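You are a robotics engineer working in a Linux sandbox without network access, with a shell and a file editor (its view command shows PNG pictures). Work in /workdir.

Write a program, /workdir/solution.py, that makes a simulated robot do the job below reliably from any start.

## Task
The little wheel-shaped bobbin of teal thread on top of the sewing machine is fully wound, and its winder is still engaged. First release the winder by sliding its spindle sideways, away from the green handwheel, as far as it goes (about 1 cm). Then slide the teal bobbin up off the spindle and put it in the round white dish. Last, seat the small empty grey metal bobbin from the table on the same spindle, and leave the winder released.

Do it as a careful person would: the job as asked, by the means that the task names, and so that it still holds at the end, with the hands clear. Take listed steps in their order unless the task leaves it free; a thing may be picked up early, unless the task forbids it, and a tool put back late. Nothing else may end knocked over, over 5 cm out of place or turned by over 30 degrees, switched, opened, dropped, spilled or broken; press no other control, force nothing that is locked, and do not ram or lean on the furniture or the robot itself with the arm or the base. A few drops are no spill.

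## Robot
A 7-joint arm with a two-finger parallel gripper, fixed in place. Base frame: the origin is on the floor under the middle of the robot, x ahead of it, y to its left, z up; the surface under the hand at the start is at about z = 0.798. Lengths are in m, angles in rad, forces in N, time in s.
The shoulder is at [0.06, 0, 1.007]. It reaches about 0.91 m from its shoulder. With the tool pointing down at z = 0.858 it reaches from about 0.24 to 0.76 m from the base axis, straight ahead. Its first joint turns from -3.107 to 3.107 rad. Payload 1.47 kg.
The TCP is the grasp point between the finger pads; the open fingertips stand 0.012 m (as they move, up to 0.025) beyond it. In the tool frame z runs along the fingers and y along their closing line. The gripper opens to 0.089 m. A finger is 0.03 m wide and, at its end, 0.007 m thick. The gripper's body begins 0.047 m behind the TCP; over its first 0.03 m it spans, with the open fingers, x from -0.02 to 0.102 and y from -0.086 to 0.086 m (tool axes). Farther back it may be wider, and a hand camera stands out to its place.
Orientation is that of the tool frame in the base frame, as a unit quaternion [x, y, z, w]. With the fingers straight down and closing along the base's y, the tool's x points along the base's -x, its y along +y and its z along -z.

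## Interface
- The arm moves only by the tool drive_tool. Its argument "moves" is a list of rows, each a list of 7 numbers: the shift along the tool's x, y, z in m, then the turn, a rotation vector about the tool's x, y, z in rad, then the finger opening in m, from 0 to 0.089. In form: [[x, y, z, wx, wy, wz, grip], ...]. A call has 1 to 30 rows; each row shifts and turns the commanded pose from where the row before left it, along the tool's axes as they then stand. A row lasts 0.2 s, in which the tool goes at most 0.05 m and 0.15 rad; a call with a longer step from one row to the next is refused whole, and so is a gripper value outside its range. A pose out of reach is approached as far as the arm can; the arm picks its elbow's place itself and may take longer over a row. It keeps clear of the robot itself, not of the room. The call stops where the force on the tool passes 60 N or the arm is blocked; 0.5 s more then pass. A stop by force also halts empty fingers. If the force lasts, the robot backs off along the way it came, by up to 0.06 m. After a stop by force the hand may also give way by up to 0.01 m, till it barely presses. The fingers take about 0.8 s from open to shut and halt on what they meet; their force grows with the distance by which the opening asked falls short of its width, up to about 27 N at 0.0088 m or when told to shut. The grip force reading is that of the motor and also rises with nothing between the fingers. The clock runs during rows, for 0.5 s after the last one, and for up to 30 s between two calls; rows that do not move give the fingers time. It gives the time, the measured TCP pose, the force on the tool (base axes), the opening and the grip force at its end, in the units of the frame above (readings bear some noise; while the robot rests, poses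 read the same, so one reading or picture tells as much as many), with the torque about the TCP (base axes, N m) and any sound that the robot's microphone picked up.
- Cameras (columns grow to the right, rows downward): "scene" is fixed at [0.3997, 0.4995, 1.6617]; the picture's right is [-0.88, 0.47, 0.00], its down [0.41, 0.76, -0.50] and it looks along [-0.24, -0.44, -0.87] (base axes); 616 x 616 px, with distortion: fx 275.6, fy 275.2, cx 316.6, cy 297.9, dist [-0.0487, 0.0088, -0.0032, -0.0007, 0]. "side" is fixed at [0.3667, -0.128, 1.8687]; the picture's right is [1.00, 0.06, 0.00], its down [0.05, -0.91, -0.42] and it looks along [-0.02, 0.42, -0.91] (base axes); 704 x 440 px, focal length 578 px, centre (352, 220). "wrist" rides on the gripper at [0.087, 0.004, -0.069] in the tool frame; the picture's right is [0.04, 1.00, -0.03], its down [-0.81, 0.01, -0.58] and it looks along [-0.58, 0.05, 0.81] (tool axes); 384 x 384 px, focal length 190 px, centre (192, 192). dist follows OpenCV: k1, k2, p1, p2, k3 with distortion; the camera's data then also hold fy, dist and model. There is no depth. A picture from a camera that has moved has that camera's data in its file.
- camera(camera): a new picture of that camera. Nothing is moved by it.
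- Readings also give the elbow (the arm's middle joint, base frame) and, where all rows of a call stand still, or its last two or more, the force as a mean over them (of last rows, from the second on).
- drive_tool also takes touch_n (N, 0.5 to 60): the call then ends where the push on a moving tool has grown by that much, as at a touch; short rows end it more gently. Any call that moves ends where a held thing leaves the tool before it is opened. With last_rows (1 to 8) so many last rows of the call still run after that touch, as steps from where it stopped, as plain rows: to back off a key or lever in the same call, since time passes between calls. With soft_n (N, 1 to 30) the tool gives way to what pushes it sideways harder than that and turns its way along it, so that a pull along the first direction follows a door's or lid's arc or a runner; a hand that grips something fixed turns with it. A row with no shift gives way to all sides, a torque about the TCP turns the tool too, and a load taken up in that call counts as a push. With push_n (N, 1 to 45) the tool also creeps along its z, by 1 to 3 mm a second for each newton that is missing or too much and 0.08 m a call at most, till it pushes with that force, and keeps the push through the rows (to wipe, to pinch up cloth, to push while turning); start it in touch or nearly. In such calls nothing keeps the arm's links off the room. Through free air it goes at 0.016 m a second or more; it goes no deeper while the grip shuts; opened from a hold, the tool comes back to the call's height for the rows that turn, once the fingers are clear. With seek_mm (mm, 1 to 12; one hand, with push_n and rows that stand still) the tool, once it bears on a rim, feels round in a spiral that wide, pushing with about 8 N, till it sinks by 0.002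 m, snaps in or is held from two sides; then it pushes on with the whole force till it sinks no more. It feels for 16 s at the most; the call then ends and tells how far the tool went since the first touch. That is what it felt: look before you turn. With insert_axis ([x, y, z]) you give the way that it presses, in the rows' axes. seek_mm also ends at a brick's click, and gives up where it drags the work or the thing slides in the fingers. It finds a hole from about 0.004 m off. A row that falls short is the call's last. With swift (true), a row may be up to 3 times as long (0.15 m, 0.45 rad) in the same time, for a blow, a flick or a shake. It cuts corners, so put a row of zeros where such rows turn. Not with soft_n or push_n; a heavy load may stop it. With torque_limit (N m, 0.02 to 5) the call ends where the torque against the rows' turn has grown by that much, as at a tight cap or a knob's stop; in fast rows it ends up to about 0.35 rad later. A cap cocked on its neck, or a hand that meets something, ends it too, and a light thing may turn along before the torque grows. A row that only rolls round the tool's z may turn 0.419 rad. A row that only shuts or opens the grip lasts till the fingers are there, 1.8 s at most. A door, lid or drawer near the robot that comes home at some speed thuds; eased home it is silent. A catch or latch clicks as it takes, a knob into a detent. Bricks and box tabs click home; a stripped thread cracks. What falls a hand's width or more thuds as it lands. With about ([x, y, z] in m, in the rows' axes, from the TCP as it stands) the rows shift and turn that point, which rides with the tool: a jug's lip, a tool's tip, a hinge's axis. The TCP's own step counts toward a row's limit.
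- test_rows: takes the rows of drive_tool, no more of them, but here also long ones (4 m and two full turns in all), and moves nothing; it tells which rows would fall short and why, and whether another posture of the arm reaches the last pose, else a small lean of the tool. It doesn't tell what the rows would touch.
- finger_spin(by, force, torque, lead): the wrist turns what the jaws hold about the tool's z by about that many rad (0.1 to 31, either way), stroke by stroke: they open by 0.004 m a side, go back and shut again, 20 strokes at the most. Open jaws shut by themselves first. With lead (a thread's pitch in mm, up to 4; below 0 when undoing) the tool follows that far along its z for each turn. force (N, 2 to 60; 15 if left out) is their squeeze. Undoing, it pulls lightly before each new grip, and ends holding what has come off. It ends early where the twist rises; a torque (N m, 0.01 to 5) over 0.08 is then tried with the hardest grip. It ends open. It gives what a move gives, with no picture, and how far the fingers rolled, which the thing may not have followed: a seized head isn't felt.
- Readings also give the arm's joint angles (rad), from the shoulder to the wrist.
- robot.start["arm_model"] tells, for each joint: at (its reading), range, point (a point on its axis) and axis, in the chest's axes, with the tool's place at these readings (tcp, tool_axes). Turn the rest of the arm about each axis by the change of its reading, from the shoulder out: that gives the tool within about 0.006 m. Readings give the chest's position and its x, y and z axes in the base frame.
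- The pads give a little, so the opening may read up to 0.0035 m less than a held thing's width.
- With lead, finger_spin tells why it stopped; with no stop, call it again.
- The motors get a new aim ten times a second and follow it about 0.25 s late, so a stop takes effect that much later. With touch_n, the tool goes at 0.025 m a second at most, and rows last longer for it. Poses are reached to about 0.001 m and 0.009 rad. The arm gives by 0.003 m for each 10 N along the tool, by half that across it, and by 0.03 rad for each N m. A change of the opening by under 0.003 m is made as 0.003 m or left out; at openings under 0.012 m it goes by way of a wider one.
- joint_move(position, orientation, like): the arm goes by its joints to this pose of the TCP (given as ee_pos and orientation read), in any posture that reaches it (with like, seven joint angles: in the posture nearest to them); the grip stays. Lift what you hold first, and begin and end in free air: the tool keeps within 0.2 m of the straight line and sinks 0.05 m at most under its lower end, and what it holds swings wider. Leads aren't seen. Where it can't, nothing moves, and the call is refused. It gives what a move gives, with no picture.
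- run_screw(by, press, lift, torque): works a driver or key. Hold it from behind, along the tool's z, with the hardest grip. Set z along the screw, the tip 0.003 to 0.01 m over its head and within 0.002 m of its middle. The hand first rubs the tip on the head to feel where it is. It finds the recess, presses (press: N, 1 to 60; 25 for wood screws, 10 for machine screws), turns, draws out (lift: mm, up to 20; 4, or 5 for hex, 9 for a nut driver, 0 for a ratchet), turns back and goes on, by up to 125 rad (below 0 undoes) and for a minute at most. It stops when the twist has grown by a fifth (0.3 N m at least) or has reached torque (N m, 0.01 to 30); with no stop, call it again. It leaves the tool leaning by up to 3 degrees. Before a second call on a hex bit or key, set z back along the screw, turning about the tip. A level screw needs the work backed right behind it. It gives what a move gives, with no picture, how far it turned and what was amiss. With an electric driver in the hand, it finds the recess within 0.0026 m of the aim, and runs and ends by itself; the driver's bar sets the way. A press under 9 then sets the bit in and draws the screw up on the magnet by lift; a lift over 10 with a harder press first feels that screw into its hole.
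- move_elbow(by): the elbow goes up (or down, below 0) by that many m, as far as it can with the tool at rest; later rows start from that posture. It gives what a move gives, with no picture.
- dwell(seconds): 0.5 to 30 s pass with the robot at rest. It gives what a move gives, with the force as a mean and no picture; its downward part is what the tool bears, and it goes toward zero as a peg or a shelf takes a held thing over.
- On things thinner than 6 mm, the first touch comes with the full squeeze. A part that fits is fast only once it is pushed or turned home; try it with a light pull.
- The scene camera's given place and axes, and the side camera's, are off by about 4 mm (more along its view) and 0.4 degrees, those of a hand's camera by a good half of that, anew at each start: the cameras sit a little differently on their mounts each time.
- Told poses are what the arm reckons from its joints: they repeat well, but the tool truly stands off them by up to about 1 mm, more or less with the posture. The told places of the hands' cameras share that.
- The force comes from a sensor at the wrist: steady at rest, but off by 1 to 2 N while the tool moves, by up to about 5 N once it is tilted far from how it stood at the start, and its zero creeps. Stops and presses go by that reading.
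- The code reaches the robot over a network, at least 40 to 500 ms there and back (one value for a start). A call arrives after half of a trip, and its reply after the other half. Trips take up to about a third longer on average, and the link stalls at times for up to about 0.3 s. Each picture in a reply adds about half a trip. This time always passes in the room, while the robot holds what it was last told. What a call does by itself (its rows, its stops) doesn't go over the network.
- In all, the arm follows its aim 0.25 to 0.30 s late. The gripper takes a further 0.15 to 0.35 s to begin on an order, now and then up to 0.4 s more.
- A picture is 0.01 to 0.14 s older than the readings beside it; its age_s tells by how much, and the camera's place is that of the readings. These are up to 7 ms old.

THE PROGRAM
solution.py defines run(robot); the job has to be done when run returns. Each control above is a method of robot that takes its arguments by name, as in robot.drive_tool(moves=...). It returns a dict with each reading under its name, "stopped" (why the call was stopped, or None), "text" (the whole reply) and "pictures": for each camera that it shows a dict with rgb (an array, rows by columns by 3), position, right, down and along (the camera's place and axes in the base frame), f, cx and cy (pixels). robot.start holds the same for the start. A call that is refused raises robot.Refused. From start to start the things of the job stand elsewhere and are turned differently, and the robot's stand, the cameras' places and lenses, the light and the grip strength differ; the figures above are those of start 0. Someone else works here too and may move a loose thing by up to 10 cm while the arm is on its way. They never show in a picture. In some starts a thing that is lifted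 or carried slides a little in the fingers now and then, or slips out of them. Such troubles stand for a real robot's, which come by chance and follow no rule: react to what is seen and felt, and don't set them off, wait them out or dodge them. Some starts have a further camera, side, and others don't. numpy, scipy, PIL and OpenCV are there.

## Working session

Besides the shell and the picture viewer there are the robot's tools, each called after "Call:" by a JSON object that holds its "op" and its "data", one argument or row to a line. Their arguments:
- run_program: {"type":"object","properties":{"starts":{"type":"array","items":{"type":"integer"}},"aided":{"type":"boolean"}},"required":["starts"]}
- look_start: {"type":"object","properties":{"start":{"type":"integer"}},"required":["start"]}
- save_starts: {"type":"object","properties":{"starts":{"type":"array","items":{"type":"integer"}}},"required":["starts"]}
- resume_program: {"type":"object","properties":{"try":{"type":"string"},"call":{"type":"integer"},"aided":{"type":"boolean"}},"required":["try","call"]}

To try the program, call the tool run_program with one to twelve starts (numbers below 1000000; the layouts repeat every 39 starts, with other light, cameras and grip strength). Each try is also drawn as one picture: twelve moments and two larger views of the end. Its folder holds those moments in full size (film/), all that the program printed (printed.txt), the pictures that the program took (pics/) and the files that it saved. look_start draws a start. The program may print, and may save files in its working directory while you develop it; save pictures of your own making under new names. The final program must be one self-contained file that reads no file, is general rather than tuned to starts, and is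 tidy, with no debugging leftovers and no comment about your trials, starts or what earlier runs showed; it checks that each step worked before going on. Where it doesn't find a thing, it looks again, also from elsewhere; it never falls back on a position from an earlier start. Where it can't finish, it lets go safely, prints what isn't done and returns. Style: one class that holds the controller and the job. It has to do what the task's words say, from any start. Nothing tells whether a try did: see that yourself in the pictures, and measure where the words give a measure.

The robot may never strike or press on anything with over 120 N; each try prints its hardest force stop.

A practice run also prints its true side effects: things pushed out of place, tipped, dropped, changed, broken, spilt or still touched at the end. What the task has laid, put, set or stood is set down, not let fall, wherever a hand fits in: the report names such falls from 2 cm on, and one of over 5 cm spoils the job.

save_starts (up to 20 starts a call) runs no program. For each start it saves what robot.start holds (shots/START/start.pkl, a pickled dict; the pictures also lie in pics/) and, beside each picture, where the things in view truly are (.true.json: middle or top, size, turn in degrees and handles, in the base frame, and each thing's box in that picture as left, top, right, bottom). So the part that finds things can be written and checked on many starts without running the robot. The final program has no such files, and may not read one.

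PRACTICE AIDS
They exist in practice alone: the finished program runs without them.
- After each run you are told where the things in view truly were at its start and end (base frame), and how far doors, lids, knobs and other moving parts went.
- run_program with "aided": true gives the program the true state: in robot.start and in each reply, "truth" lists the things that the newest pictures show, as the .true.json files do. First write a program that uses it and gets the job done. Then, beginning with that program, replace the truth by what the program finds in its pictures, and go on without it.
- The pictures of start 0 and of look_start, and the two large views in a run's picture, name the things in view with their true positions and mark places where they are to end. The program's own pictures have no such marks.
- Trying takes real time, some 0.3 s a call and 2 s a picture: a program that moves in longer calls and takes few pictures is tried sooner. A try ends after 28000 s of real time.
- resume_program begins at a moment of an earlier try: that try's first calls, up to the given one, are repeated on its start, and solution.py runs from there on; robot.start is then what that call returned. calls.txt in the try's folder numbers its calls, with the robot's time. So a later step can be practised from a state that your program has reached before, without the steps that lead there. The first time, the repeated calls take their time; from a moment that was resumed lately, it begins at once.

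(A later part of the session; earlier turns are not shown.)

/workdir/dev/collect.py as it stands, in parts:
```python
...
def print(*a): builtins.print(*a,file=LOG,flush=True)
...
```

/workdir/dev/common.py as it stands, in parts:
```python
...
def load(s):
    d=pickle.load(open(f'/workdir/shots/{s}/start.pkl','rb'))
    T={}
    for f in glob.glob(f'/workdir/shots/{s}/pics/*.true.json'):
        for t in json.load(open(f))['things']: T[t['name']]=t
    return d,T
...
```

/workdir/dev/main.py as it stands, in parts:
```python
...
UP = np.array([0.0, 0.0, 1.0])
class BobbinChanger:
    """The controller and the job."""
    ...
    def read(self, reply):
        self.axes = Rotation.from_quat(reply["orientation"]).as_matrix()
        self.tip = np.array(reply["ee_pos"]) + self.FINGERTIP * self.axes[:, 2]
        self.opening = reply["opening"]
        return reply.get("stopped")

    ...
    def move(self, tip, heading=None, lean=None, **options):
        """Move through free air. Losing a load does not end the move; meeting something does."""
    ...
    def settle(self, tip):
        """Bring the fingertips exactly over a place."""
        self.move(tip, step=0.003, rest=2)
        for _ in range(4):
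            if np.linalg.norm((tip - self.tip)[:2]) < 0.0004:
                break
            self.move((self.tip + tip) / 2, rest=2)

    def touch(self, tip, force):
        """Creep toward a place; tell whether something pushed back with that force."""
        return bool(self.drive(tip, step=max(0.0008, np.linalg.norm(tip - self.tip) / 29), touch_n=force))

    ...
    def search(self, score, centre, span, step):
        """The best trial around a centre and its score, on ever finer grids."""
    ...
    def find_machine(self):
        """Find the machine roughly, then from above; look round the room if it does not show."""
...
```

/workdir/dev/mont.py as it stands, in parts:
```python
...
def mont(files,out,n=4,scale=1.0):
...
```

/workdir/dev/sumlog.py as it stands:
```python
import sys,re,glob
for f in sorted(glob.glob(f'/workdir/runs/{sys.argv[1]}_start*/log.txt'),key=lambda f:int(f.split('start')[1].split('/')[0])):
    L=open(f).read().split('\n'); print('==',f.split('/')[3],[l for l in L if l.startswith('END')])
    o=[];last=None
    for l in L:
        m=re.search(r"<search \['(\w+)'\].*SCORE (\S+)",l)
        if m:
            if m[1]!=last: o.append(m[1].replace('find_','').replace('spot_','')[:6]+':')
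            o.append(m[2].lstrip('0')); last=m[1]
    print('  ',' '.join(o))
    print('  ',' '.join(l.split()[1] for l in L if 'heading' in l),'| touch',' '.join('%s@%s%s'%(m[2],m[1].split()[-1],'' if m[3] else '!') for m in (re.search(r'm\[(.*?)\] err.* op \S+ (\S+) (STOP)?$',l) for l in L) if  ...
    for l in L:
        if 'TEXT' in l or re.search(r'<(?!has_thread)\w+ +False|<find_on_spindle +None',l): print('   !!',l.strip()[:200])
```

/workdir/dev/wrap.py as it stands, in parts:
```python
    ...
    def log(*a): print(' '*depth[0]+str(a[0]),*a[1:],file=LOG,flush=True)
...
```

Call:
{"op": "run_program", "data": {
  "starts": [15,16,17,18,19,20,21,23],
  "aided": true
}}

```text
start 15: the program ran to its end; ended at 190 s after 107 calls; force stops 0; side effects: none; picture: runs/014_start15/film.png
truly, at the start (base frame, m): bobbin winder middle [0.516, 0.356, 1.082], slid to 0.012 (shut 0.0, open 0.012); bobbin middle [0.516, 0.356, 1.095], turned -49.0 degrees; sorting dish top [0.326, 0.3, 0.815], turned 153.0 degrees; empty bobbin middle [0.468, 0.14, 0.813], turned -13.0 degrees; bobbin winder spindle top [0.516, 0.356, 1.082], turned -49.0 degrees; spool of thread middle [0.474, 0.441, 1.109], turned -49.0 degrees; stitch length dial middle [0.457, 0.317, 1.016], turned to -30.0 degrees (shut -90.0, open 90.0); sew key middle [0.439, 0.343, 0.93], slid to -0.0 (shut 0.0, open 0.003)
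truly, at the end (base frame, m): bobbin winder middle [0.508, 0.365, 1.082], slid to 0.0 (shut 0.0, open 0.012); bobbin middle [0.326, 0.297, 0.82], turned 3.0 degrees; sorting dish top [0.325, 0.3, 0.815], turned 153.0 degrees; empty bobbin middle [0.509, 0.365, 1.088], turned 10.0 degrees; bobbin winder spindle top [0.508, 0.365, 1.082], turned -49.0 degrees; stitch length dial middle [0.457, 0.317, 1.016], turned to -30.0 degrees (shut -90.0, open 90.0); spool of thread middle [0.474, 0.441, 1.109], turned -49.0 degrees; handwheel middle [0.561, 0.309, 1.023], turned to -0.0 degrees (shut 0.0, open 360.0); reverse key middle [0.459, 0.32, 0.93], slid to -0.0 (shut 0.0, open 0.003); sewing machine power key middle [0.48, 0.296, 0.93], slid to -0.0 (shut 0.0, open 0.003); sew key middle [0.439, 0.343, 0.93], slid to -0.0 (shut 0.0, open 0.003); sewing machine middle [0.423, 0.463, 0.971], turned -49.0 degrees; presser foot lever middle [0.401, 0.51, 0.953], turned to -0.0 degrees (shut 0.0, open 50.0)
truly, parts that move: bobbin winder slides from 0 (shut) to 12 (open) mm: 12 at the start, -0 to 12 on the way, 0 at the end; stitch length dial turns from -90 (shut) to 90 (open) degrees: -30 at the start, -30 to -30 on the way, -30 at the end; sew key slides from 0 (shut) to 3 (open) mm: -0 at the start, -0 to -0 on the way, -0 at the end; handwheel turns from 0 (shut) to 360 (open) degrees: -0 at the start, -0 to -0 on the way, -0 at the end; reverse key slides from 0 (shut) to 3 (open) mm: -0 at the start, -0 to -0 on the way, -0 at the end; presser foot lever turns from 0 (shut) to 50 (open) degrees: -0 at the start, -0 to -0 on the way, -0 at the end; sewing machine power key slides from 0 (shut) to 3 (open) mm: -0 at the start, -0 to -0 on the way, -0 at the end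; presser foot slides from 0 (shut) to 13 (open) mm: -0 at the start, -0 to -0 on the way, -0 at the end

start 16: the program ran to its end; ended at 232 s after 123 calls; force stops 0; side effects: none; picture: runs/014_start16/film.png
truly, at the start (base frame, m): bobbin winder middle [0.405, 0.417, 1.072], slid to 0.012 (shut 0.0, open 0.012); bobbin middle [0.405, 0.417, 1.084], turned -40.0 degrees; sorting dish top [0.186, 0.357, 0.804], turned 56.0 degrees; empty bobbin middle [0.247, 0.276, 0.803], turned -83.0 degrees; bobbin winder spindle top [0.405, 0.417, 1.072], turned -40.0 degrees; spool of thread middle [0.35, 0.494, 1.098], turned -40.0 degrees; stitch length dial middle [0.353, 0.369, 1.005], turned to -30.0 degrees (shut -90.0, open 90.0); take-up lever middle [0.187, 0.544, 1.053], slid to 0.0001 (shut 0.0, open 0.05); handwheel middle [0.457, 0.377, 1.012], turned to -0.0 degrees (shut 0.0, open 360.0); sew key middle [0.331, 0.391, 0.919], slid to -0.0 (shut 0.0, open 0.003); reverse key middle [0.354, 0.372, 0.919], slid to -0.0 (shut 0.0, open 0.003); sewing machine power key middle [0.379, 0.352, 0.919], slid to -0.0 (shut 0.0, open 0.003); sewing machine middle [0.295, 0.507, 0.96], turned -40.0 degrees
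truly, at the end (base frame, m): bobbin winder middle [0.395, 0.424, 1.072], slid to 0.0 (shut 0.0, open 0.012); bobbin middle [0.186, 0.359, 0.81], turned 4.0 degrees; sorting dish top [0.186, 0.357, 0.804], turned 56.0 degrees; empty bobbin middle [0.396, 0.424, 1.077], turned -118.0 degrees; bobbin winder spindle top [0.395, 0.424, 1.072], turned -40.0 degrees; stitch length dial middle [0.353, 0.369, 1.005], turned to -30.0 degrees (shut -90.0, open 90.0); spool of thread middle [0.35, 0.494, 1.098], turned -40.0 degrees; handwheel middle [0.457, 0.377, 1.012], turned to -0.0 degrees (shut 0.0, open 360.0); take-up lever middle [0.187, 0.544, 1.053], slid to 0.0001 (shut 0.0, open 0.05); reverse key middle [0.354, 0.372, 0.919], slid to -0.0 (shut 0.0, open 0.003); sewing machine power key middle [0.379, 0.352, 0.919], slid to -0.0 (shut 0.0, open 0.003); sew key middle [0.331, 0.391, 0.919], slid to -0.0 (shut 0.0, open 0.003); sewing machine middle [0.295, 0.507, 0.96], turned -40.0 degrees
truly, parts that move: bobbin winder slides from 0 (shut) to 12 (open) mm: 12 at the start, -0 to 12 on the way, 0 at the end; stitch length dial turns from -90 (shut) to 90 (open) degrees: -30 at the start, -30 to -30 on the way, -30 at the end; take-up lever slides from 0 (shut) to 50 (open) mm: 0.1 at the start, 0.1 to 0.1 on the way, 0.1 at the end; handwheel turns from 0 (shut) to 360 (open) degrees: -0 at the start, -0 to -0 on the way, -0 at the end; sew key slides from 0 (shut) to 3 (open) mm: -0 at the start, -0 to -0 on the way, -0 at the end; reverse key slides from 0 (shut) to 3 (open) mm: -0 at the start, -0 to -0 on the way, -0 at the end; sewing machine power key slides from 0 (shut) to 3 (open) mm: -0 at the start, -0 to -0 on the way, -0 at the end; presser foot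 slides from 0 (shut) to 13 (open) mm: -0 at the start, -0 to -0 on the way, -0 at the end

start 17: the program ran to its end; ended at 170 s after 111 calls; force stops 0; side effects: none; picture: runs/014_start17/film.png
truly, at the start (base frame, m): bobbin winder middle [0.456, 0.481, 1.068], slid to 0.012 (shut 0.0, open 0.012); bobbin middle [0.456, 0.481, 1.08], turned -38.0 degrees; sorting dish top [0.236, 0.371, 0.8], turned 162.0 degrees; empty bobbin middle [0.336, 0.243, 0.799], turned 80.0 degrees; bobbin winder spindle top [0.456, 0.481, 1.068], turned -38.0 degrees
truly, at the end (base frame, m): bobbin winder middle [0.447, 0.488, 1.068], slid to -0.0 (shut 0.0, open 0.012); bobbin middle [0.236, 0.371, 0.806], turned -26.0 degrees; sorting dish top [0.236, 0.371, 0.8], turned 162.0 degrees; empty bobbin middle [0.447, 0.489, 1.073], turned 91.0 degrees; bobbin winder spindle top [0.447, 0.488, 1.068], turned -38.0 degrees; stitch length dial middle [0.405, 0.432, 1.001], turned to -30.0 degrees (shut -90.0, open 90.0); spool of thread middle [0.399, 0.558, 1.094], turned -38.0 degrees; handwheel middle [0.509, 0.443, 1.008], turned to 0.0 degrees (shut 0.0, open 360.0); take-up lever middle [0.236, 0.604, 1.049], slid to 0.0001 (shut 0.0, open 0.05); reverse key middle [0.406, 0.436, 0.915], slid to -0.0 (shut 0.0, open 0.003); sewing machine power key middle [0.431, 0.416, 0.915], slid to -0.0 (shut 0.0, open 0.003); sew key middle [0.383, 0.454, 0.915], slid to -0.0 (shut 0.0, open 0.003); sewing machine middle [0.345, 0.569, 0.956], turned -38.0 degrees
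truly, parts that move: bobbin winder slides from 0 (shut) to 12 (open) mm: 12 at the start, -0 to 12 on the way, -0 at the end; take-up lever slides from 0 (shut) to 50 (open) mm: 0.1 at the start, 0.1 to 0.1 on the way, 0.1 at the end; stitch length dial turns from -90 (shut) to 90 (open) degrees: -30 at the start, -30 to -30 on the way, -30 at the end; handwheel turns from 0 (shut) to 360 (open) degrees: -0 at the start, -0 to -0 on the way, 0 at the end; sew key slides from 0 (shut) to 3 (open) mm: -0 at the start, -0 to -0 on the way, -0 at the end; reverse key slides from 0 (shut) to 3 (open) mm: -0 at the start, -0 to -0 on the way, -0 at the end; sewing machine power key slides from 0 (shut) to 3 (open) mm: -0 at the start, -0 to -0 on the way, -0 at the end; bobbin cover slides from 0 (shut) to 38 (open) mm: 0 at the start, 0 to 0 on the way, 0 at the end

start 18: the program ran to its end; ended at 194 s after 114 calls; force stops 0; side effects: none; picture: runs/014_start18/film.png
truly, at the start (base frame, m): bobbin winder middle [0.513, 0.41, 1.075], slid to 0.012 (shut 0.0, open 0.012); bobbin middle [0.513, 0.41, 1.088], turned -39.0 degrees; sorting dish top [0.277, 0.273, 0.808], turned 58.0 degrees; empty bobbin middle [0.453, 0.237, 0.806], turned 73.0 degrees; bobbin winder spindle top [0.513, 0.41, 1.075], turned -39.0 degrees
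truly, at the end (base frame, m): bobbin winder middle [0.503, 0.417, 1.075], slid to 0.0 (shut 0.0, open 0.012); bobbin middle [0.275, 0.271, 0.814], turned -38.0 degrees; sorting dish top [0.277, 0.273, 0.808], turned 58.0 degrees; empty bobbin middle [0.504, 0.417, 1.081], turned 122.0 degrees; bobbin winder spindle top [0.503, 0.417, 1.075], turned -39.0 degrees; stitch length dial middle [0.461, 0.362, 1.008], turned to -30.0 degrees (shut -90.0, open 90.0); spool of thread middle [0.457, 0.487, 1.102], turned -39.0 degrees; handwheel middle [0.565, 0.371, 1.015], turned to -0.0 degrees (shut 0.0, open 360.0); reverse key middle [0.462, 0.365, 0.922], slid to -0.0 (shut 0.0, open 0.003); sewing machine power key middle [0.487, 0.345, 0.922], slid to -0.0 (shut 0.0, open 0.003); sew key middle [0.439, 0.384, 0.922], slid to -0.0 (shut 0.0, open 0.003); sewing machine middle [0.402, 0.499, 0.964], turned -39.0 degrees
truly, parts that move: bobbin winder slides from 0 (shut) to 12 (open) mm: 12 at the start, -0 to 12 on the way, 0 at the end; stitch length dial turns from -90 (shut) to 90 (open) degrees: -30 at the start, -30 to -30 on the way, -30 at the end; handwheel turns from 0 (shut) to 360 (open) degrees: -0 at the start, -0 to -0 on the way, -0 at the end; sew key slides from 0 (shut) to 3 (open) mm: -0 at the start, -0 to -0 on the way, -0 at the end; reverse key slides from 0 (shut) to 3 (open) mm: -0 at the start, -0 to -0 on the way, -0 at the end; sewing machine power key slides from 0 (shut) to 3 (open) mm: -0 at the start, -0 to -0 on the way, -0 at the end; bobbin cover slides from 0 (shut) to 38 (open) mm: 0 at the start, 0 to 0 on the way, 0 at the end

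start 19: the program ran to its end; ended at 166 s after 100 calls; force stops 0; side effects: none; picture: runs/014_start19/film.png
truly, at the start (base frame, m): bobbin winder middle [0.566, 0.313, 1.084], slid to 0.012 (shut 0.0, open 0.012); bobbin middle [0.566, 0.313, 1.098], turned -49.0 degrees; sorting dish top [0.282, 0.212, 0.818], turned -108.0 degrees; empty bobbin middle [0.484, 0.105, 0.816], turned -91.0 degrees; bobbin winder spindle top [0.566, 0.313, 1.084], turned -49.0 degrees; spool of thread middle [0.524, 0.399, 1.111], turned -49.0 degrees
truly, at the end (base frame, m): bobbin winder middle [0.558, 0.322, 1.084], slid to 0.0 (shut 0.0, open 0.012); bobbin middle [0.279, 0.209, 0.823], turned -64.0 degrees; sorting dish top [0.282, 0.212, 0.818], turned -108.0 degrees; empty bobbin middle [0.558, 0.322, 1.09], turned -125.0 degrees; bobbin winder spindle top [0.558, 0.322, 1.084], turned -49.0 degrees; stitch length dial middle [0.507, 0.275, 1.018], turned to -30.0 degrees (shut -90.0, open 90.0); spool of thread middle [0.524, 0.399, 1.111], turned -49.0 degrees; handwheel middle [0.611, 0.266, 1.025], turned to -0.0 degrees (shut 0.0, open 360.0); reverse key middle [0.508, 0.278, 0.932], slid to -0.0 (shut 0.0, open 0.003); sewing machine power key middle [0.529, 0.254, 0.932], slid to -0.0 (shut 0.0, open 0.003); sew key middle [0.489, 0.3, 0.932], slid to -0.0 (shut 0.0, open 0.003); sewing machine middle [0.473, 0.42, 0.973], turned -49.0 degrees
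truly, parts that move: bobbin winder slides from 0 (shut) to 12 (open) mm: 12 at the start, -0 to 12 on the way, 0 at the end; stitch length dial turns from -90 (shut) to 90 (open) degrees: -30 at the start, -30 to -30 on the way, -30 at the end; handwheel turns from 0 (shut) to 360 (open) degrees: -0 at the start, -0 to -0 on the way, -0 at the end; sew key slides from 0 (shut) to 3 (open) mm: -0 at the start, -0 to -0 on the way, -0 at the end; reverse key slides from 0 (shut) to 3 (open) mm: -0 at the start, -0 to -0 on the way, -0 at the end; sewing machine power key slides from 0 (shut) to 3 (open) mm: -0 at the start, -0 to -0 on the way, -0 at the end; presser foot slides from 0 (shut) to 13 (open) mm: -0 at the start, -0 to -0 on the way, -0 at the end; bobbin cover slides from 0 (shut) to 38 (open) mm: 0 at the start, 0 to 0 on the way, 0 at the end

start 20: the program ran to its end; ended at 168 s after 106 calls; force stops 0; side effects: none; picture: runs/014_start20/film.png
truly, at the start (base frame, m): bobbin winder middle [0.526, 0.353, 1.065], slid to 0.012 (shut 0.0, open 0.012); bobbin middle [0.526, 0.353, 1.077], turned -47.0 degrees; sorting dish top [0.362, 0.241, 0.797], turned 144.0 degrees; empty bobbin middle [0.453, 0.213, 0.796], turned -39.0 degrees; bobbin winder spindle top [0.526, 0.353, 1.065], turned -47.0 degrees; stitch length dial middle [0.468, 0.312, 0.998], turned to -30.0 degrees (shut -90.0, open 90.0); spool of thread middle [0.482, 0.437, 1.091], turned -47.0 degrees; take-up lever middle [0.327, 0.507, 1.046], slid to 0.0001 (shut 0.0, open 0.05); handwheel middle [0.573, 0.307, 1.005], turned to -0.0 degrees (shut 0.0, open 360.0); sew key middle [0.45, 0.337, 0.912], slid to -0.0 (shut 0.0, open 0.003); reverse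 key middle [0.47, 0.315, 0.912], slid to -0.0 (shut 0.0, open 0.003); sewing machine power key middle [0.492, 0.292, 0.912], slid to -0.0 (shut 0.0, open 0.003); sewing machine middle [0.429, 0.456, 0.953], turned -47.0 degrees; sorting dish middle [0.362, 0.241, 0.809], turned 144.0 degrees
truly, at the end (base frame, m): bobbin winder middle [0.518, 0.362, 1.065], slid to 0.0 (shut 0.0, open 0.012); bobbin middle [0.36, 0.241, 0.803], turned -76.0 degrees; sorting dish top [0.362, 0.241, 0.797], turned 144.0 degrees; empty bobbin middle [0.518, 0.362, 1.07], turned 3.0 degrees; bobbin winder spindle top [0.518, 0.362, 1.065], turned -47.0 degrees; spool of thread middle [0.482, 0.437, 1.091], turned -47.0 degrees; stitch length dial middle [0.468, 0.312, 0.998], turned to -30.0 degrees (shut -90.0, open 90.0); handwheel middle [0.573, 0.307, 1.005], turned to -0.0 degrees (shut 0.0, open 360.0); take-up lever middle [0.327, 0.507, 1.046], slid to 0.0001 (shut 0.0, open 0.05); sewing machine power key middle [0.492, 0.292, 0.912], slid to -0.0 (shut 0.0, open 0.003); sew key middle [0.45, 0.337, 0.912], slid to -0.0 (shut 0.0, open 0.003); sewing machine middle [0.429, 0.457, 0.953], turned -47.0 degrees
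truly, parts that move: bobbin winder slides from 0 (shut) to 12 (open) mm: 12 at the start, -0 to 12 on the way, 0 at the end; stitch length dial turns from -90 (shut) to 90 (open) degrees: -30 at the start, -30 to -30 on the way, -30 at the end; take-up lever slides from 0 (shut) to 50 (open) mm: 0.1 at the start, 0.1 to 0.1 on the way, 0.1 at the end; handwheel turns from 0 (shut) to 360 (open) degrees: -0 at the start, -0 to -0 on the way, -0 at the end; sew key slides from 0 (shut) to 3 (open) mm: -0 at the start, -0 to -0 on the way, -0 at the end; reverse key slides from 0 (shut) to 3 (open) mm: -0 at the start, -0 to -0 on the way, -0 at the end; sewing machine power key slides from 0 (shut) to 3 (open) mm: -0 at the start, -0 to -0 on the way, -0 at the end; bobbin cover slides from 0 (shut) to 38 (open) mm: 0 at the start, 0 to 0 on the way, 0 at the end

start 21: the program ran to its end; ended at 179 s after 103 calls; force stops 0; side effects: none; picture: runs/014_start21/film.png
truly, at the start (base frame, m): bobbin winder middle [0.656, -0.028, 1.082], slid to 0.012 (shut 0.0, open 0.012); bobbin middle [0.656, -0.028, 1.095], turned -88.0 degrees; sorting dish top [0.48, 0.114, 0.814], turned 120.0 degrees; empty bobbin middle [0.378, -0.013, 0.813], turned -108.0 degrees; bobbin winder spindle top [0.656, -0.028, 1.082], turned -88.0 degrees; spool of thread middle [0.677, 0.065, 1.109], turned -88.0 degrees; stitch length dial middle [0.586, -0.021, 1.015], turned to -30.0 degrees (shut -90.0, open 90.0)
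truly, at the end (base frame, m): bobbin winder middle [0.656, -0.016, 1.082], slid to 0.0 (shut 0.0, open 0.012); bobbin middle [0.498, 0.1, 0.82], turned -113.0 degrees; sorting dish top [0.48, 0.114, 0.814], turned 120.0 degrees; empty bobbin middle [0.656, -0.017, 1.088], turned -104.0 degrees; bobbin winder spindle top [0.656, -0.016, 1.082], turned -88.0 degrees; stitch length dial middle [0.586, -0.021, 1.015], turned to -30.0 degrees (shut -90.0, open 90.0); spool of thread middle [0.677, 0.065, 1.109], turned -88.0 degrees; handwheel middle [0.662, -0.093, 1.022], turned to 0.0 degrees (shut 0.0, open 360.0); reverse key middle [0.589, -0.02, 0.929], slid to -0.0 (shut 0.0, open 0.003); sewing machine power key middle [0.591, -0.052, 0.929], slid to -0.0 (shut 0.0, open 0.003); sew key middle [0.588, 0.01, 0.929], slid to -0.0 (shut 0.0, open 0.003); sewing machine middle [0.65, 0.113, 0.971], turned -88.0 degrees
truly, parts that move: bobbin winder slides from 0 (shut) to 12 (open) mm: 12 at the start, -0 to 12 on the way, 0 at the end; stitch length dial turns from -90 (shut) to 90 (open) degrees: -30 at the start, -30 to -30 on the way, -30 at the end; handwheel turns from 0 (shut) to 360 (open) degrees: -0 at the start, -0 to -0 on the way, 0 at the end; sew key slides from 0 (shut) to 3 (open) mm: -0 at the start, -0 to -0 on the way, -0 at the end; reverse key slides from 0 (shut) to 3 (open) mm: -0 at the start, -0 to -0 on the way, -0 at the end; sewing machine power key slides from 0 (shut) to 3 (open) mm: -0 at the start, -0 to -0 on the way, -0 at the end; presser foot slides from 0 (shut) to 13 (open) mm: -0 at the start, -0 to -0 on the way, -0 at the end; bobbin cover slides from 0 (shut) to 38 (open) mm: 0 at the start, 0 to 0 on the way, 0 at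 the end

start 23: the program ran to its end; ended at 166 s after 111 calls; force stops 0; side effects: none; picture: runs/014_start23/film.png
truly, at the start (base frame, m): bobbin winder middle [0.463, 0.416, 1.068], slid to 0.012 (shut 0.0, open 0.012); bobbin middle [0.462, 0.416, 1.081], turned -43.0 degrees; sorting dish top [0.242, 0.272, 0.801], turned 124.0 degrees; empty bobbin middle [0.405, 0.223, 0.8], turned -116.0 degrees; bobbin winder spindle top [0.463, 0.416, 1.068], turned -43.0 degrees; take-up lever middle [0.253, 0.556, 1.05], slid to 0.0001 (shut 0.0, open 0.05); spool of thread middle [0.412, 0.497, 1.095], turned -43.0 degrees; stitch length dial middle [0.408, 0.372, 1.002], turned to -30.0 degrees (shut -90.0, open 90.0); sew key middle [0.387, 0.395, 0.916], slid to -0.0 (shut 0.0, open 0.003); reverse key middle [0.409, 0.375, 0.916], slid to -0.0 (shut 0.0, open 0.003); handwheel middle [0.512, 0.374, 1.009], turned to -0.0 degrees (shut 0.0, open 360.0); sewing machine middle [0.358, 0.513, 0.957], turned -43.0 degrees; sewing machine power key middle [0.433, 0.353, 0.916], slid to -0.0 (shut 0.0, open 0.003); bobbin cover middle [0.238, 0.559, 0.865], slid to 0.0 (shut 0.0, open 0.038)
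truly, at the end (base frame, m): bobbin winder middle [0.454, 0.424, 1.068], slid to 0.0 (shut 0.0, open 0.012); bobbin middle [0.243, 0.271, 0.807], turned -10.0 degrees; sorting dish top [0.242, 0.272, 0.801], turned 124.0 degrees; empty bobbin middle [0.454, 0.424, 1.074], turned -90.0 degrees; bobbin winder spindle top [0.454, 0.424, 1.068], turned -43.0 degrees; stitch length dial middle [0.408, 0.372, 1.002], turned to -30.0 degrees (shut -90.0, open 90.0); spool of thread middle [0.412, 0.497, 1.095], turned -43.0 degrees; handwheel middle [0.512, 0.374, 1.009], turned to 0.0 degrees (shut 0.0, open 360.0); sewing machine power key middle [0.433, 0.353, 0.916], slid to -0.0 (shut 0.0, open 0.003); sew key middle [0.387, 0.395, 0.916], slid to -0.0 (shut 0.0, open 0.003); sewing machine middle [0.358, 0.513, 0.957], turned -43.0 degrees
truly, parts that move: bobbin winder slides from 0 (shut) to 12 (open) mm: 12 at the start, -0 to 12 on the way, 0 at the end; take-up lever slides from 0 (shut) to 50 (open) mm: 0.1 at the start, 0.1 to 0.1 on the way, 0.1 at the end; stitch length dial turns from -90 (shut) to 90 (open) degrees: -30 at the start, -30 to -30 on the way, -30 at the end; sew key slides from 0 (shut) to 3 (open) mm: -0 at the start, -0 to -0 on the way, -0 at the end; reverse key slides from 0 (shut) to 3 (open) mm: -0 at the start, -0 to -0 on the way, -0 at the end; handwheel turns from 0 (shut) to 360 (open) degrees: -0 at the start, -0 to -0 on the way, 0 at the end; sewing machine power key slides from 0 (shut) to 3 (open) mm: -0 at the start, -0 to -0 on the way, -0 at the end; bobbin cover slides from 0 (shut) to 38 (open) mm: 0 at the start, 0 to 0 on the way, 0 at the end
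```

```bash
cd /workdir/dev; python3 sumlog.py 014
```

```text
== 014_start15 ['END t 189.5 cpu 7 lean 0.0']
   machin: 2.04 2.07 on_spi: .61 .56 calibr: 4.73 on_spi: .50 disc: .47 dish: .58 .52 .51 .60 lay_in: .49 dish: .53 fetch: .48 pick_u: .52 .52 .46 .48 disc: .47 look_a: .68 disc: .50
   0.80 0.00 | touch 3@7.3! 6@7.5 9@7.5 8@30.8! 2.5@-267. 2.5@-274.3 3@15.3 4@15.3 10@1.2 10@11.8 16@11.8 6@12.8 9@12.9 | [' [ -1.   -0.1 -10.7]', ' [ -1.   -0.2 -11.6]']  ('b', 'm[ -81.2 -181.6 -262. ]', 0) ('e', 'm[-11.4   0.7   6. ]', 0) 0.0
== 014_start16 ['END t 232.1 cpu 7 lean 0.0']
   machin: 1.99 2.06 on_spi: .52 .52 calibr: 3.83 on_spi: .47 disc: .44 dish: .56 .59 .46 .53 lay_in: .37 dish: .58 fetch: .41 pick_u: .38 .07 fetch: .45 pick_u: .49 .45 .38 .33 disc: .43 look_a: .59 .57 disc: .43
   0.40 1.00 0.20 | touch 3@6.6! 6@6.8 9@6.8 8@30.7! 2.5@-267.4 2.5@-275.8 3@15.9 4@16.2! 3@10.8 4@10.9 10@-0.6 10@10.4 16@10.5 6@11.7 9@11.9 | [' None', ' [ -1.2   0.2 -10.8]', ' [ -1.2   0.4 -11.3]', ' [  0.8  -0.  -12.8]']  ('b', 'm[-131.3 -184.6 -262. ]', 0) ('e', 'm[-11.4  -0.4   5. ]', 0) 0.0
   !! <pick_up  False held None
== 014_start17 ['END t 170.4 cpu 7 lean 0.12']
   machin: 1.63 2.00 on_spi: .55 .57 calibr: 6.20 on_spi: .47 disc: .50 dish: .56 .59 .52 .53 lay_in: .53 dish: .53 fetch: .50 pick_u: .46 .52 .57 .47 disc: .49 look_a: .55 disc: .55
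   0.00 0.00 | touch 3@6.2! 6@7. 9@6.8 8@7.2 2.5@-265.8 2.5@-273.5 3@16.2 4@16.3 10@14.2 10@23.2 16@21.6 30@12.9 42@12.8 6@12.8 9@12.8 | [' [-0.2  0.1 -9.5]', ' [ -0.2   0.2 -10.7]']  ('b', 'm[-103.8 -223.  -262. ]', 0) ('e', 'm[-12.    0.7   5. ]', 0) -0.0
== 014_start18 ['END t 193.7 cpu 6 lean 0.06']
   machin: 1.45 2.02 on_spi: .62 .58 calibr: 5.75 on_spi: .52 disc: .45 dish: .58 .47 .53 .47 lay_in: .59 dish: .55 fetch: .42 pick_u: .43 .52 .53 .58 disc: .45 look_a: .50 disc: .46
   0.00 -0.50 | touch 3@10.1! 6@10.1 9@10.2 8@10.8 2.5@-263.3 2.5@-274.5 3@14.9 4@15.1 10@13.1 10@22.9 16@20.6 30@11.6 42@11.3 6@11.6 9@11.5 | [' [ 0.1 -0.  -9.8]', ' [ 0.1 -0.  -9.4]']  ('b', 'm[ -97.8 -257.7 -261. ]', 0) ('e', 'm[-11.4  -0.2   6. ]', 0) 0.0
== 014_start19 ['END t 165.7 cpu 6 lean 0.04']
   machin: 1.85 1.71 on_spi: .52 .50 calibr: 3.75 on_spi: .45 disc: .43 dish: .68 .74 .54 .50 lay_in: .46 dish: .71 fetch: .43 pick_u: .36 .48 .50 .46 disc: .42 look_a: .60 disc: .42
   0.00 1.10 | touch 3@7.1! 6@7. 9@7. 8@30.6! 2.5@-265.9 2.5@-274. 3@10.2 4@10.2 10@1.1 10@11.7 16@11.8 6@12.7 9@12.7 | [' [  0.6  -0.2 -10.4]', ' [  0.6   0.  -10.5]']  ('b', 'm[-111.5 -284.2 -261. ]', 0) ('e', 'm[-12.   -0.1   6. ]', 0) 0.0
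== 014_start20 ['END t 167.5 cpu 7 lean 0.0']
   machin: 1.83 2.04 on_spi: .58 .54 calibr: 4.39 on_spi: .49 disc: .45 dish: .59 .55 .50 .45 lay_in: .49 dish: .53 fetch: .36 pick_u: .40 .47 .60 .60 disc: .46 look_a: .64 disc: .46
   -0.70 -0.50 | touch 3@8.6! 6@8.9 9@8.9 8@32.2! 2.5@-267.5 2.5@-275.3 3@14.1 4@16.8 10@0.1 10@11.2 16@10.9 6@12.1 9@12.2 | [' [ -1.7   0.4 -10.8]', ' [ -1.7   0.3 -11.5]']  ('b', 'm[ -31.2 -197.8 -262. ]', 0) ('e', 'm[-12.    0.3   5. ]', 0) 0.0
== 014_start21 ['END t 179.1 cpu 6 lean 0.02']
   machin: 2.05 1.78 on_spi: .59 .56 calibr: 5.27 on_spi: .52 disc: .48 dish: .61 .60 .48 .57 lay_in: .49 dish: .59 fetch: .45 pick_u: .54 .52 .53 .49 disc: .48 look_a: .66 disc: .47
   0.80 0.00 | touch 3@7.8! 6@7.8 9@7.8 8@31.3! 2.5@-256.7 2.5@-274.7 3@8. 4@7.8 10@0.9 10@11.7 16@11.8 6@12.8 9@12.8 | [' thing left the tool; the commanded pose is now the measured one []', ' [ -0.1   0.  -10.3]', ' [ -0.1   0.1 -10.2]']  ('b', 'm[-134.2 -152.8 -262. ]', 0) ('e', 'm[-11.    0.4   6. ]', 0) 0.0
   !! TEXT stopped in row 2: the held thing left the tool; the commanded pose is now the measured one []
== 014_start23 ['END t 166.1 cpu 7 lean 0.0']
   machin: 2.22 2.09 on_spi: .62 .57 calibr: 4.67 on_spi: .53 disc: .52 dish: .53 .57 .53 .54 lay_in: .59 dish: .56 fetch: .50 pick_u: .46 .54 .54 .51 disc: .52 look_a: .61 disc: .56
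   0.00 -0.20 | touch 3@7.1! 6@6.6 9@6.7 18@6.3 8@6.3 2.5@-266.8 2.5@-274.3 3@14.9 4@14.9 10@1.3 10@12.2 16@12.2 6@12.9 9@13. | [' [ -0.8   0.4 -10.6]', ' [ -0.8   0.4 -10.1]']  ('b', 'm[ -62.1 -256.1 -261. ]', 0) ('e', 'm[-12.   -0.3   6. ]', 0) 0.0
```

```bash
cd /workdir/dev; sed -n '/>lay_in_dish/,/<lay_in_dish/p' ../runs/014_start21/log.txt | cut -c1-150; cat > show.py <<'E'
import sys,pickle; from common import *; from mont import mont
L=pickle.load(open(f'../runs/{sys.argv[1]}/log.pkl','rb')); ims=[]
for i in eval(sys.argv[2]):
    e=L[i]; im=e['pic']['rgb'][:,:,::-1].copy(); cv2.putText(im,f"{i} {e['tag']}",(5,20),0,0.6,(0,255,255),2); ims.append(im)
mont(ims,'a.png',min(len(ims),5),float(sys.argv[3]) if len(sys.argv)>3 else 1)
E
python3 show.py 014_start21 "range(9,14)"; grep -A12 ">pull_off" ../runs/014_start17/log.txt | cut -c1-130; sed -n '/>thread_on/,/<thread_on/p' ../runs/014_start16/log.txt | tail -22 | cut -c1-130
```

```text
 >lay_in_dish
  >find_dish
   >survey -0.05 -0.22 0.16
    drive t=49 m[-11.8   0.1  50.8] err [  0.4  -1.5 -23.5] F [0.3, -0.2, -0.2] op 0.0208  
    drive t=52 m[  10.8 -240.7   74.1] err [-0.7 -0.3 -0.2] F [0.1, -0.5, 0.0] op 0.0204  
    drive t=53 m[  12.2 -240.4   49. ] err [ 0.7  0.  -0.9] F [0.1, -0.2, 0.3] op 0.0204  
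    PIC 7 ('b', 'm[  11.4 -240.6   46. ]', 13) ('e', 'm[ -26.1 -277.2 -269. ]', 0) 0.0
    drive t=55 m[-109.2 -240.1   49.7] err [-0.7  0.8 -0.2] F [0.1, -0.1, 0.3] op 0.0204  
    PIC 8 ('b', 'm[-108.8 -241.8   47. ]', 13) ('e', 'm[ -26.1 -277.2 -269. ]', 0) 0.0
   <survey  .
   >spot_dish . m[ -49.3 -219.7 -267.7] 0.22 0.003 0.36
    <search ['spot_dish'] m[-146.3 -169.1 -267.7   -3.7] SCORE 0.61
   <spot_dish  True
  <find_dish  None
  heading 0.80 173
  drive t=57 m[-108.3 -240.1   74.2] err [ 0.9  0.  -0.2] F [0.0, -0.5, -0.3] op 0.0204  
  drive t=60 m[-146.9 -169.5   75.8] err [-0.6 -0.4  1.5] F [0.1, -0.2, 0.5] op 0.0204  
  drive t=63 m[-145.8 -168.1 -138.4] err [ 0.6  1.  -0.7] F [0.0, -0.6, -0.3] op 0.0204  
  PIC 9 ('b', 'm[-143.9 -169.4 -142. ]', 1) ('e', 'm[ -26.1 -277.2 -269. ]', 0) 0.0
  >spot_dish . m[-146.3 -169.1 -267.7] 0.02 0.0015 0.33
   <search ['spot_dish'] m[-149.1 -170.3 -267.7   -1.3] SCORE 0.60
  <spot_dish  True
  drive t=65 m[-148.8 -171.  -218.2] err [ 0.3 -0.7 -0.5] F [-0.4, -0.3, 0.1] op 0.0204  
  PIC 10 ('b', 'm[-147.  -171.3 -221. ]', 1) ('e', 'm[ -26.1 -277.2 -269. ]', 0) 0.0
  >spot_dish . m[-149.1 -170.3 -267.7] 0.02 0.0015 0.27
   <search ['spot_dish'] m[-149.7 -170.5 -267.7   -2. ] SCORE 0.48
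  <spot_dish  True
  TEXT stopped in row 2: the held thing left the tool; the commanded pose is now the measured one []
  drive t=66 m[-149.3 -170.1 -250.6] err [0.4 0.4 1.1] F [0.1, -0.3, 0.4] op 0.0  STOP
  jaws 0 0.0 [0.1, -0.4, 0.4]
  drive t=68 m[-149.8 -171.  -251.9] err [-0.1 -0.5 -0.2] F [0.2, -0.4, 0.2] op 0.0  
  drive t=71 m[-150.  -170.7 -256.7] err [-0.3 -0.2 23. ] F [-0.4, -0.3, 1.0] op 0.0 2.5 STOP
  PIC 11 ('b', 'm[-139.6 -161.6 -262. ]', 0) ('e', 'm[ -26.1 -277.2 -269. ]', 0) 0.0
  >spot_dish . m[-149.7 -170.5 -267.7] 0.015 0.001 0.2
   <search ['spot_dish'] m[-146.3 -171.4 -267.7   -1.7] SCORE 0.57
  <spot_dish  True
  jaws 0.028 0.0281 [-0.3, 0.2, 2.2]
  drive t=74 m[-145.3 -171.9 -198.9] err [ 1.  -0.5 -1.2] F [0.3, -0.3, 0.2] op 0.0281  
  PIC 12 ('b', 'm[-134.2 -152.8 -262. ]', 0) ('e', 'm[ -26.1 -277.2 -269. ]', 0) 0.0
  drive t=76 m[-147.2 -170.8 -136.8] err [-0.8  0.5  0.9] F [-0.2, -0.3, 0.1] op 0.0281  
  PIC 13 ('b', 'm[-134.2 -152.8 -262. ]', 0) ('e', 'm[ -26.1 -277.2 -269. ]', 0) 0.0
  <search ['lay_in_dish'] m[-134.4 -152.5 -254.5] SCORE 0.49
  >spot_dish . m[-146.3 -171.4 -267.7] 0.02 0.0015 0.33
   <search ['spot_dish'] m[-149.1 -171.1 -267.7   -1.5] SCORE 0.59
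  <spot_dish  True
 <lay_in_dish  True
 >pull_off
  drive t=37 m[-13.7  -0.7   7.2] err [ -0.   -0.1 -23.6] F [0.8, -0.6, 0.0] op 0.0209 8 STOP
  drive t=38 m[-13.5  -1.1   7.6] err [ 0.2 -0.4 -3.6] F [0.3, -1.1, -7.1] op 0.0209  
  drive t=41 m[-14.2  -0.9  15.8] err [-0.6  0.2  4.2] F [0.8, -0.2, 1.8] op 0.0209  
  drive t=43 m[-14.2  -1.3  20.4] err [-0.1 -0.3  0.6] F [-0.1, -0.1, 0.0] op 0.0209  
  drive t=45 m[-13.9  -1.3  23.5] err [ 0.3  0.  -0.9] F [-0.3, 0.2, -0.1] op 0.0209  
  drive t=47 m[-14.5  -1.2  28.3] err [-0.6  0.   0.8] F [0.0, 0.2, 0.0] op 0.0209  
  drive t=48 m[-13.2  -0.9  35.2] err [ 0.6 -0.3 -0.6] F [0.0, 0.2, -0.2] op 0.0209  
 <pull_off  None
 >find_disc .
  drive t=49 m[-13.6 -45.5  32.2] err [-0.7  0.1  0.3] F [0.1, 0.4, 0.3] op 0.0209  
  PIC 4 ('b', 'm[-11.5 -44.9  37. ]', 2) ('e', 'm[  54.2 -261.  -269. ]', 0) 0.0
  drive t=51 m[ 21.5 -19.5  32.1] err [-0.1  0.4  0.2] F [-0.5, 0.0, 0.1] op 0.0209  
  >look_at_held
   PIC 27 ('b', 'm[-131.3 -184.6 -262. ]', 0) ('e', 'm[-12.    0.4  40. ]', 0) 0.0
   <search ['look_at_held'] [ -1.2   0.4 -11.3] SCORE 0.59
  <look_at_held  [-0.4 -1.2 -0.4] held [ -1.2   0.4 -11.3]
  drive t=161 m[-12.8   1.1  24.4] err [0.1 0.  0.6] F [-0.3, 0.0, -0.1] op 0.02  
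  drive t=165 m[-12.7   0.9  15.9] err [ 0.2 -0.1 16.1] F [-0.5, 0.0, 0.6] op 0.02 3 STOP
  drive t=168 m[-12.8  -6.4  16.2] err [ 0.  -0.3  0.3] F [-0.1, -0.1, 0.3] op 0.02 4 
  >look_at_held 1.101
   PIC 28 ('b', 'm[-131.3 -184.6 -262. ]', 0) ('e', 'm[-11.9  -6.   22. ]', 0) -0.0
   <search ['look_at_held'] m[-12.8  -5.6  29. ] SCORE 0.57
  <look_at_held  [0.5 0.6 1.1] held [  0.8  -0.  -12.8]
  drive t=170 m[-12.9  -6.5  23.6] err [-0.2 -0.1 -0.6] F [0.0, -0.1, 0.0] op 0.02  
  drive t=172 m[-11.9  -0.6  22.7] err [0.5 0.3 0.5] F [-0.3, 0.3, 0.1] op 0.02  
  drive t=173 m[-11.9  -0.6  22.7] err [0.3 0.1 0.2] F [-0.3, 0.2, 0.1] op 0.02  
  drive t=175 m[-13.2  -1.4  22.6] err [-1.  -0.7  0.1] F [-0.3, -0.2, 0.1] op 0.02  
  drive t=176 m[-11.7  -0.6  21.7] err [ 1.2  0.5 -0.7] F [-0.3, -0.1, 0.2] op 0.02  
  drive t=178 m[-13.   -0.2  22.9] err [-0.9  0.6  1. ] F [-0.3, -0.1, 0.3] op 0.02  
  drive t=182 m[-12.9  -0.7  10.8] err [-0.5  0.2 12.6] F [0.1, 0.1, 1.2] op 0.02 3 STOP
  drive t=184 m[-12.6  -1.4  10.9] err [0.4 6.3 0.1] F [0.4, -0.1, 0.4] op 0.02 4 STOP
  drive t=185 m[-12.6  -1.3  10.9] err [ 0.4 -0.6  0.1] F [0.4, -1.9, 0.2] op 0.02  
  drive t=190 m[-12.7  -0.8  -0.6] err [ 0.3 -0.1 18.6] F [0.9, -0.5, 0.4] op 0.02 10 STOP
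 <thread_on_spindle  True
```

View /workdir/dev/a.png

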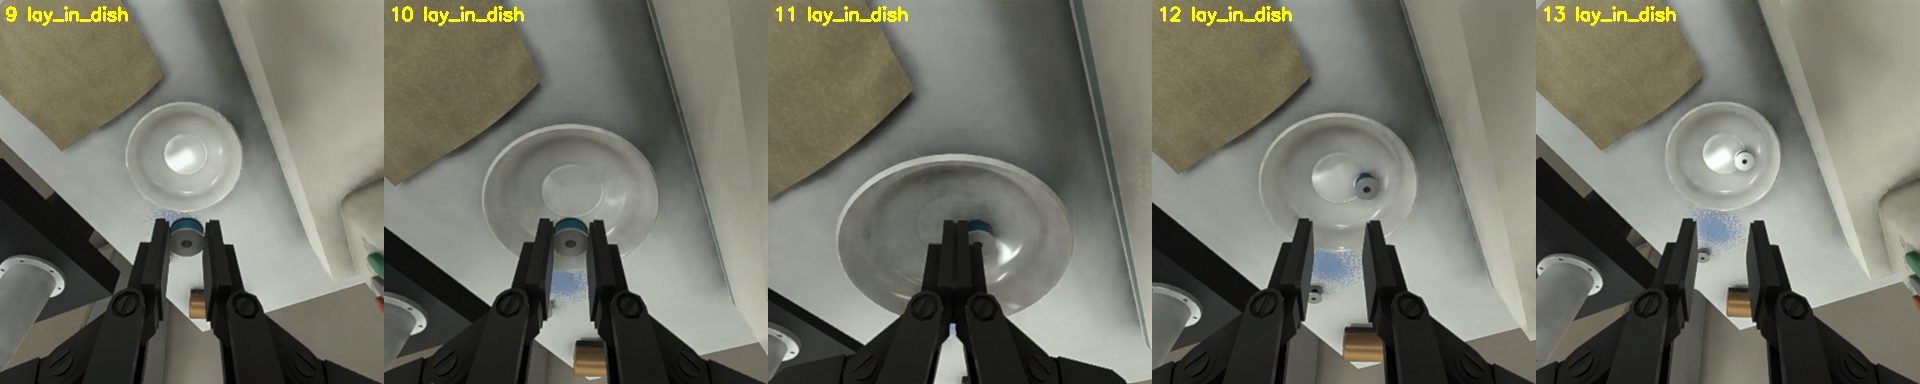

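```bash
cd /workdir/dev; cat > inhand.py <<'E'
import sys,pickle,glob,numpy as np
np.set_printoptions(precision=0,suppress=True,linewidth=220)
for f in sorted(glob.glob(f'/workdir/runs/{sys.argv[1]}/log.pkl')):
    L=pickle.load(open(f,'rb'))
    for n in ('bobbin','empty bobbin'):
        o=[(i,1000*e['axes'].T@(e['T'][n]['centre']-e['tip']),e['T'][n]['tilt']) for i,e in enumerate(L) if n in e['T'] and 0.008<e['opening']<0.024 and np.linalg.norm(e['T'][n]['centre']-e['tip'])<0.03]
        if o and (np.ptp([x[1] for x in o],axis=0).max()>2.5 or max(x[2] for x in o)>5): print(f.split('/')[3],n,*['%d:%s%d'%(i,p.round().astype(int),t) for i,p,t in o])
E
python3 inhand.py '0*'
```

```text
006_start22 bobbin 7:[ 2 -1 -6]6 8:[ 2 -1 -5]5 9:[ 2 -1 -5]14 10:[ 1  0 -4]14 11:[ 2 -1 -6]14
007_start11 empty bobbin 18:[-1  0 -5]0 19:[ 0  0 -5]1 20:[ -2   1 -11]1 21:[ -1   1 -12]1 22:[ -1   1 -12]1 23:[ -1   1 -12]1 24:[ -1   1 -12]0
007_start13 empty bobbin 18:[ 0  0 -5]0 19:[ 0  0 -4]0 20:[ 0  0 -7]0 21:[  0   0 -11]0 22:[  0   1 -11]1 23:[  0   0 -12]0 24:[  0   1 -11]1
007_start6 bobbin 7:[-1 -1 -7]7 8:[-1  0 -8]3 9:[-1  1 -7]3 10:[ 0  0 -8]2 11:[ 0 -1 -8]2
007_start7 bobbin 7:[ 0  0 -6]6 8:[ 0 -1 -5]5 9:[ 0  0 -5]1 10:[ 0  0 -4]1 11:[ 0 -1 -6]2
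007_start9 empty bobbin 18:[ 0  1 -5]0 19:[ 0  1 -5]1 20:[ 0 -1 -9]0 21:[ 0  0 -8]0 22:[ 0  0 -9]0 23:[ 0 -1 -9]0 24:[ 0 -1 -9]1
013_start14 bobbin 4:[ 0  0 -4]2 5:[ 0  0 -5]1 6:[ 1  0 -7]2 7:[ 0 -1 -6]12 8:[ 0 -1 -6]12 9:[ 0  0 -7]2 10:[ 0 -1 -8]3 11:[ 0  0 -9]2
013_start22 bobbin 4:[ 2  0 -6]5 5:[ 1 -1 -6]5 6:[ 1  0 -6]5 7:[ 2  0 -5]7 8:[ 2 -1 -5]7 9:[ 1 -1 -6]5 10:[ 1  0 -6]4 11:[ 1 -1 -6]4
014_start15 bobbin 4:[-1  0 -5]0 5:[-1  1 -6]1 6:[-1  0 -6]0 7:[-2  0 -5]17 8:[-2  0 -5]17 9:[-1  0 -5]0 10:[-1  0 -6]0 11:[-1  0 -5]0
014_start16 bobbin 4:[-1  1 -6]4 5:[-1  1 -5]4 6:[-1  1 -5]4 7:[-1  0 -4]19 8:[-1  1 -5]19 9:[-2  1 -5]3 10:[-2  0 -5]3 11:[-1  1 -5]3
014_start17 bobbin 4:[ 1  2 -5]2 5:[ 1  1 -5]2 6:[ 1  1 -5]2 7:[ 1  0 -4]11 8:[ 1  1 -5]11 9:[ 1  1 -5]2 10:[ 2  1 -5]2 11:[ 1  2 -5]2
014_start18 bobbin 4:[ 0  0 -2]2 5:[-1 -1 -1]2 6:[-1 -1 -1]2 7:[-2  0 -2]9 8:[-1  0 -2]9 9:[-1  0 -2]2 10:[ 0 -1 -3]2 11:[-1  0 -2]2
014_start19 bobbin 4:[-1  1 -6]4 5:[-2  1 -7]4 6:[-1  0 -6]4 7:[-1  0 -5]14 8:[ 0  0 -6]14 9:[ 0  1 -5]1 10:[ 0  0 -6]2 11:[ 0  0 -6]1
014_start20 bobbin 4:[-1  0 -3]5 5:[-2  0 -3]5 6:[-1  0 -3]5 7:[-2  0 -3]10 8:[-2  0 -3]10 9:[-2  0 -6]2 10:[-2  0 -7]2 11:[-2 -1 -7]2
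014_start21 bobbin 4:[ 0  0 -3]4 5:[ 0  0 -3]4 6:[ 0  0 -3]3 7:[-1 -1  3]13 8:[-2  0  2]13 9:[-2  0  4]1 10:[-2  1  3]1
014_start23 bobbin 4:[ 0  0 -8]2 5:[ 1  0 -7]2 6:[ 0 -1 -8]2 7:[ 0  0 -7]14 8:[ 0  0 -8]15 9:[ 0  0 -7]2 10:[ 0  0 -7]2 11:[ 0  0 -8]2
```

```bash
cd /workdir/dev; cat > bias.py <<'E'
import sys,re,glob,pickle,numpy as np
np.set_printoptions(precision=2,suppress=True,linewidth=220)
V=lambda s:np.array(s.split(),float); A=[]
for f in sorted(glob.glob(f'/workdir/runs/{sys.argv[1]}/log.txt')):
    t=open(f).read(); t=t[t.rfind('>thread_on'):]
    if '<look_at_held' not in t: continue
    disc=V(re.search(r'<find_disc +m\[(.*?)\]',t)[1])-[-12,0,0]; foot=V(re.search(r'held \[(.*?)\]',t[t.index('<look_at_held'):])[1])
    P=[e for e in pickle.load(open(f[:-3]+'pkl','rb'))]; i=int(re.search(r'>look_at_held\s+PIC (\d+)',t)[1])
    tr=np.mean([1000*e['axes'].T@(e['T']['empty bobbin']['centre']+np.array([0,0,.00585])-e['tip']) for e in P[i-2:i+1]],0)
    d=foot-tr; A.append([*disc,d[1],d[0],-d[2],disc[0]-d[1],disc[1]-d[0]]); print(f.split('/')[3],np.array(A[-1]))
print(np.mean(A,0),np.std(A,0))
E
python3 bias.py '01[34]*'
cat main.py > ../solution.py; cat >> ../solution.py <<'E'
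def run(robot):
    np.set_printoptions(precision=2,suppress=True,linewidth=200)
    J=BobbinChanger(robot); J.find_machine(); rng=np.random.default_rng(0); M=J.machine_axes; E={0:[],1:[],2:[]}
    for i in range(24):
        p=J.origin+np.r_[rng.uniform(-.01,.03),rng.uniform(-.04,0),0.045]@M
        J.move(p+[0.035,-0.02,0.014]@M,J.facing,J.work_lean); J.move(p+0.018*UP+np.r_[rng.uniform(-.001,.001,2),0])
        if i%3==0: J.settle(p+0.006*UP)
        elif i%3==1:
            for h in (0.009,0.004): J.touch(p+h*UP,3)
        else: J.move(p+0.006*UP,step=0.003)
        J.touch(p,3); E[i%3].append(1000*M@(J.tip-p))
    for k,e in E.items(): print(k,np.sqrt(np.mean(np.square(e),0)),np.array(e)[:,:2].T)
E
```

```text
013_start14 [-0.7  -0.9  -1.1  -0.3  -0.32  0.62 -0.4  -0.58]
013_start22 [ 0.1  -0.3   0.3  -0.22 -0.87  0.13  0.32  0.57]
014_start15 [ 0.    0.5   0.1  -0.06 -0.24  0.65  0.06  0.74]
014_start16 [-0.5  -0.1  -0.7  -0.92 -1.38 -0.21  0.42  1.28]
014_start17 [-1.7  -1.1  -1.7  -1.44 -0.41  1.26 -0.26 -0.69]
014_start18 [ 0.4  -1.3   0.7   0.55 -2.16 -0.36 -0.15  0.86]
014_start19 [-1.1  -0.8  -1.4  -0.91 -0.28 -0.3  -0.19 -0.52]
014_start20 [ 0.1   0.8  -0.1   0.16 -0.69  0.02 -0.06  1.49]
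014_start21 [ 0.3  -0.1  -0.4   0.25 -0.99 -0.36  0.05  0.89]
014_start23 [-0.1  -1.4  -0.3   0.42 -1.95 -0.32 -0.52  0.55]
[-0.32 -0.47 -0.46 -0.25 -0.93  0.11 -0.07  0.46] [0.64 0.71 0.73 0.62 0.66 0.53 0.28 0.74]
```

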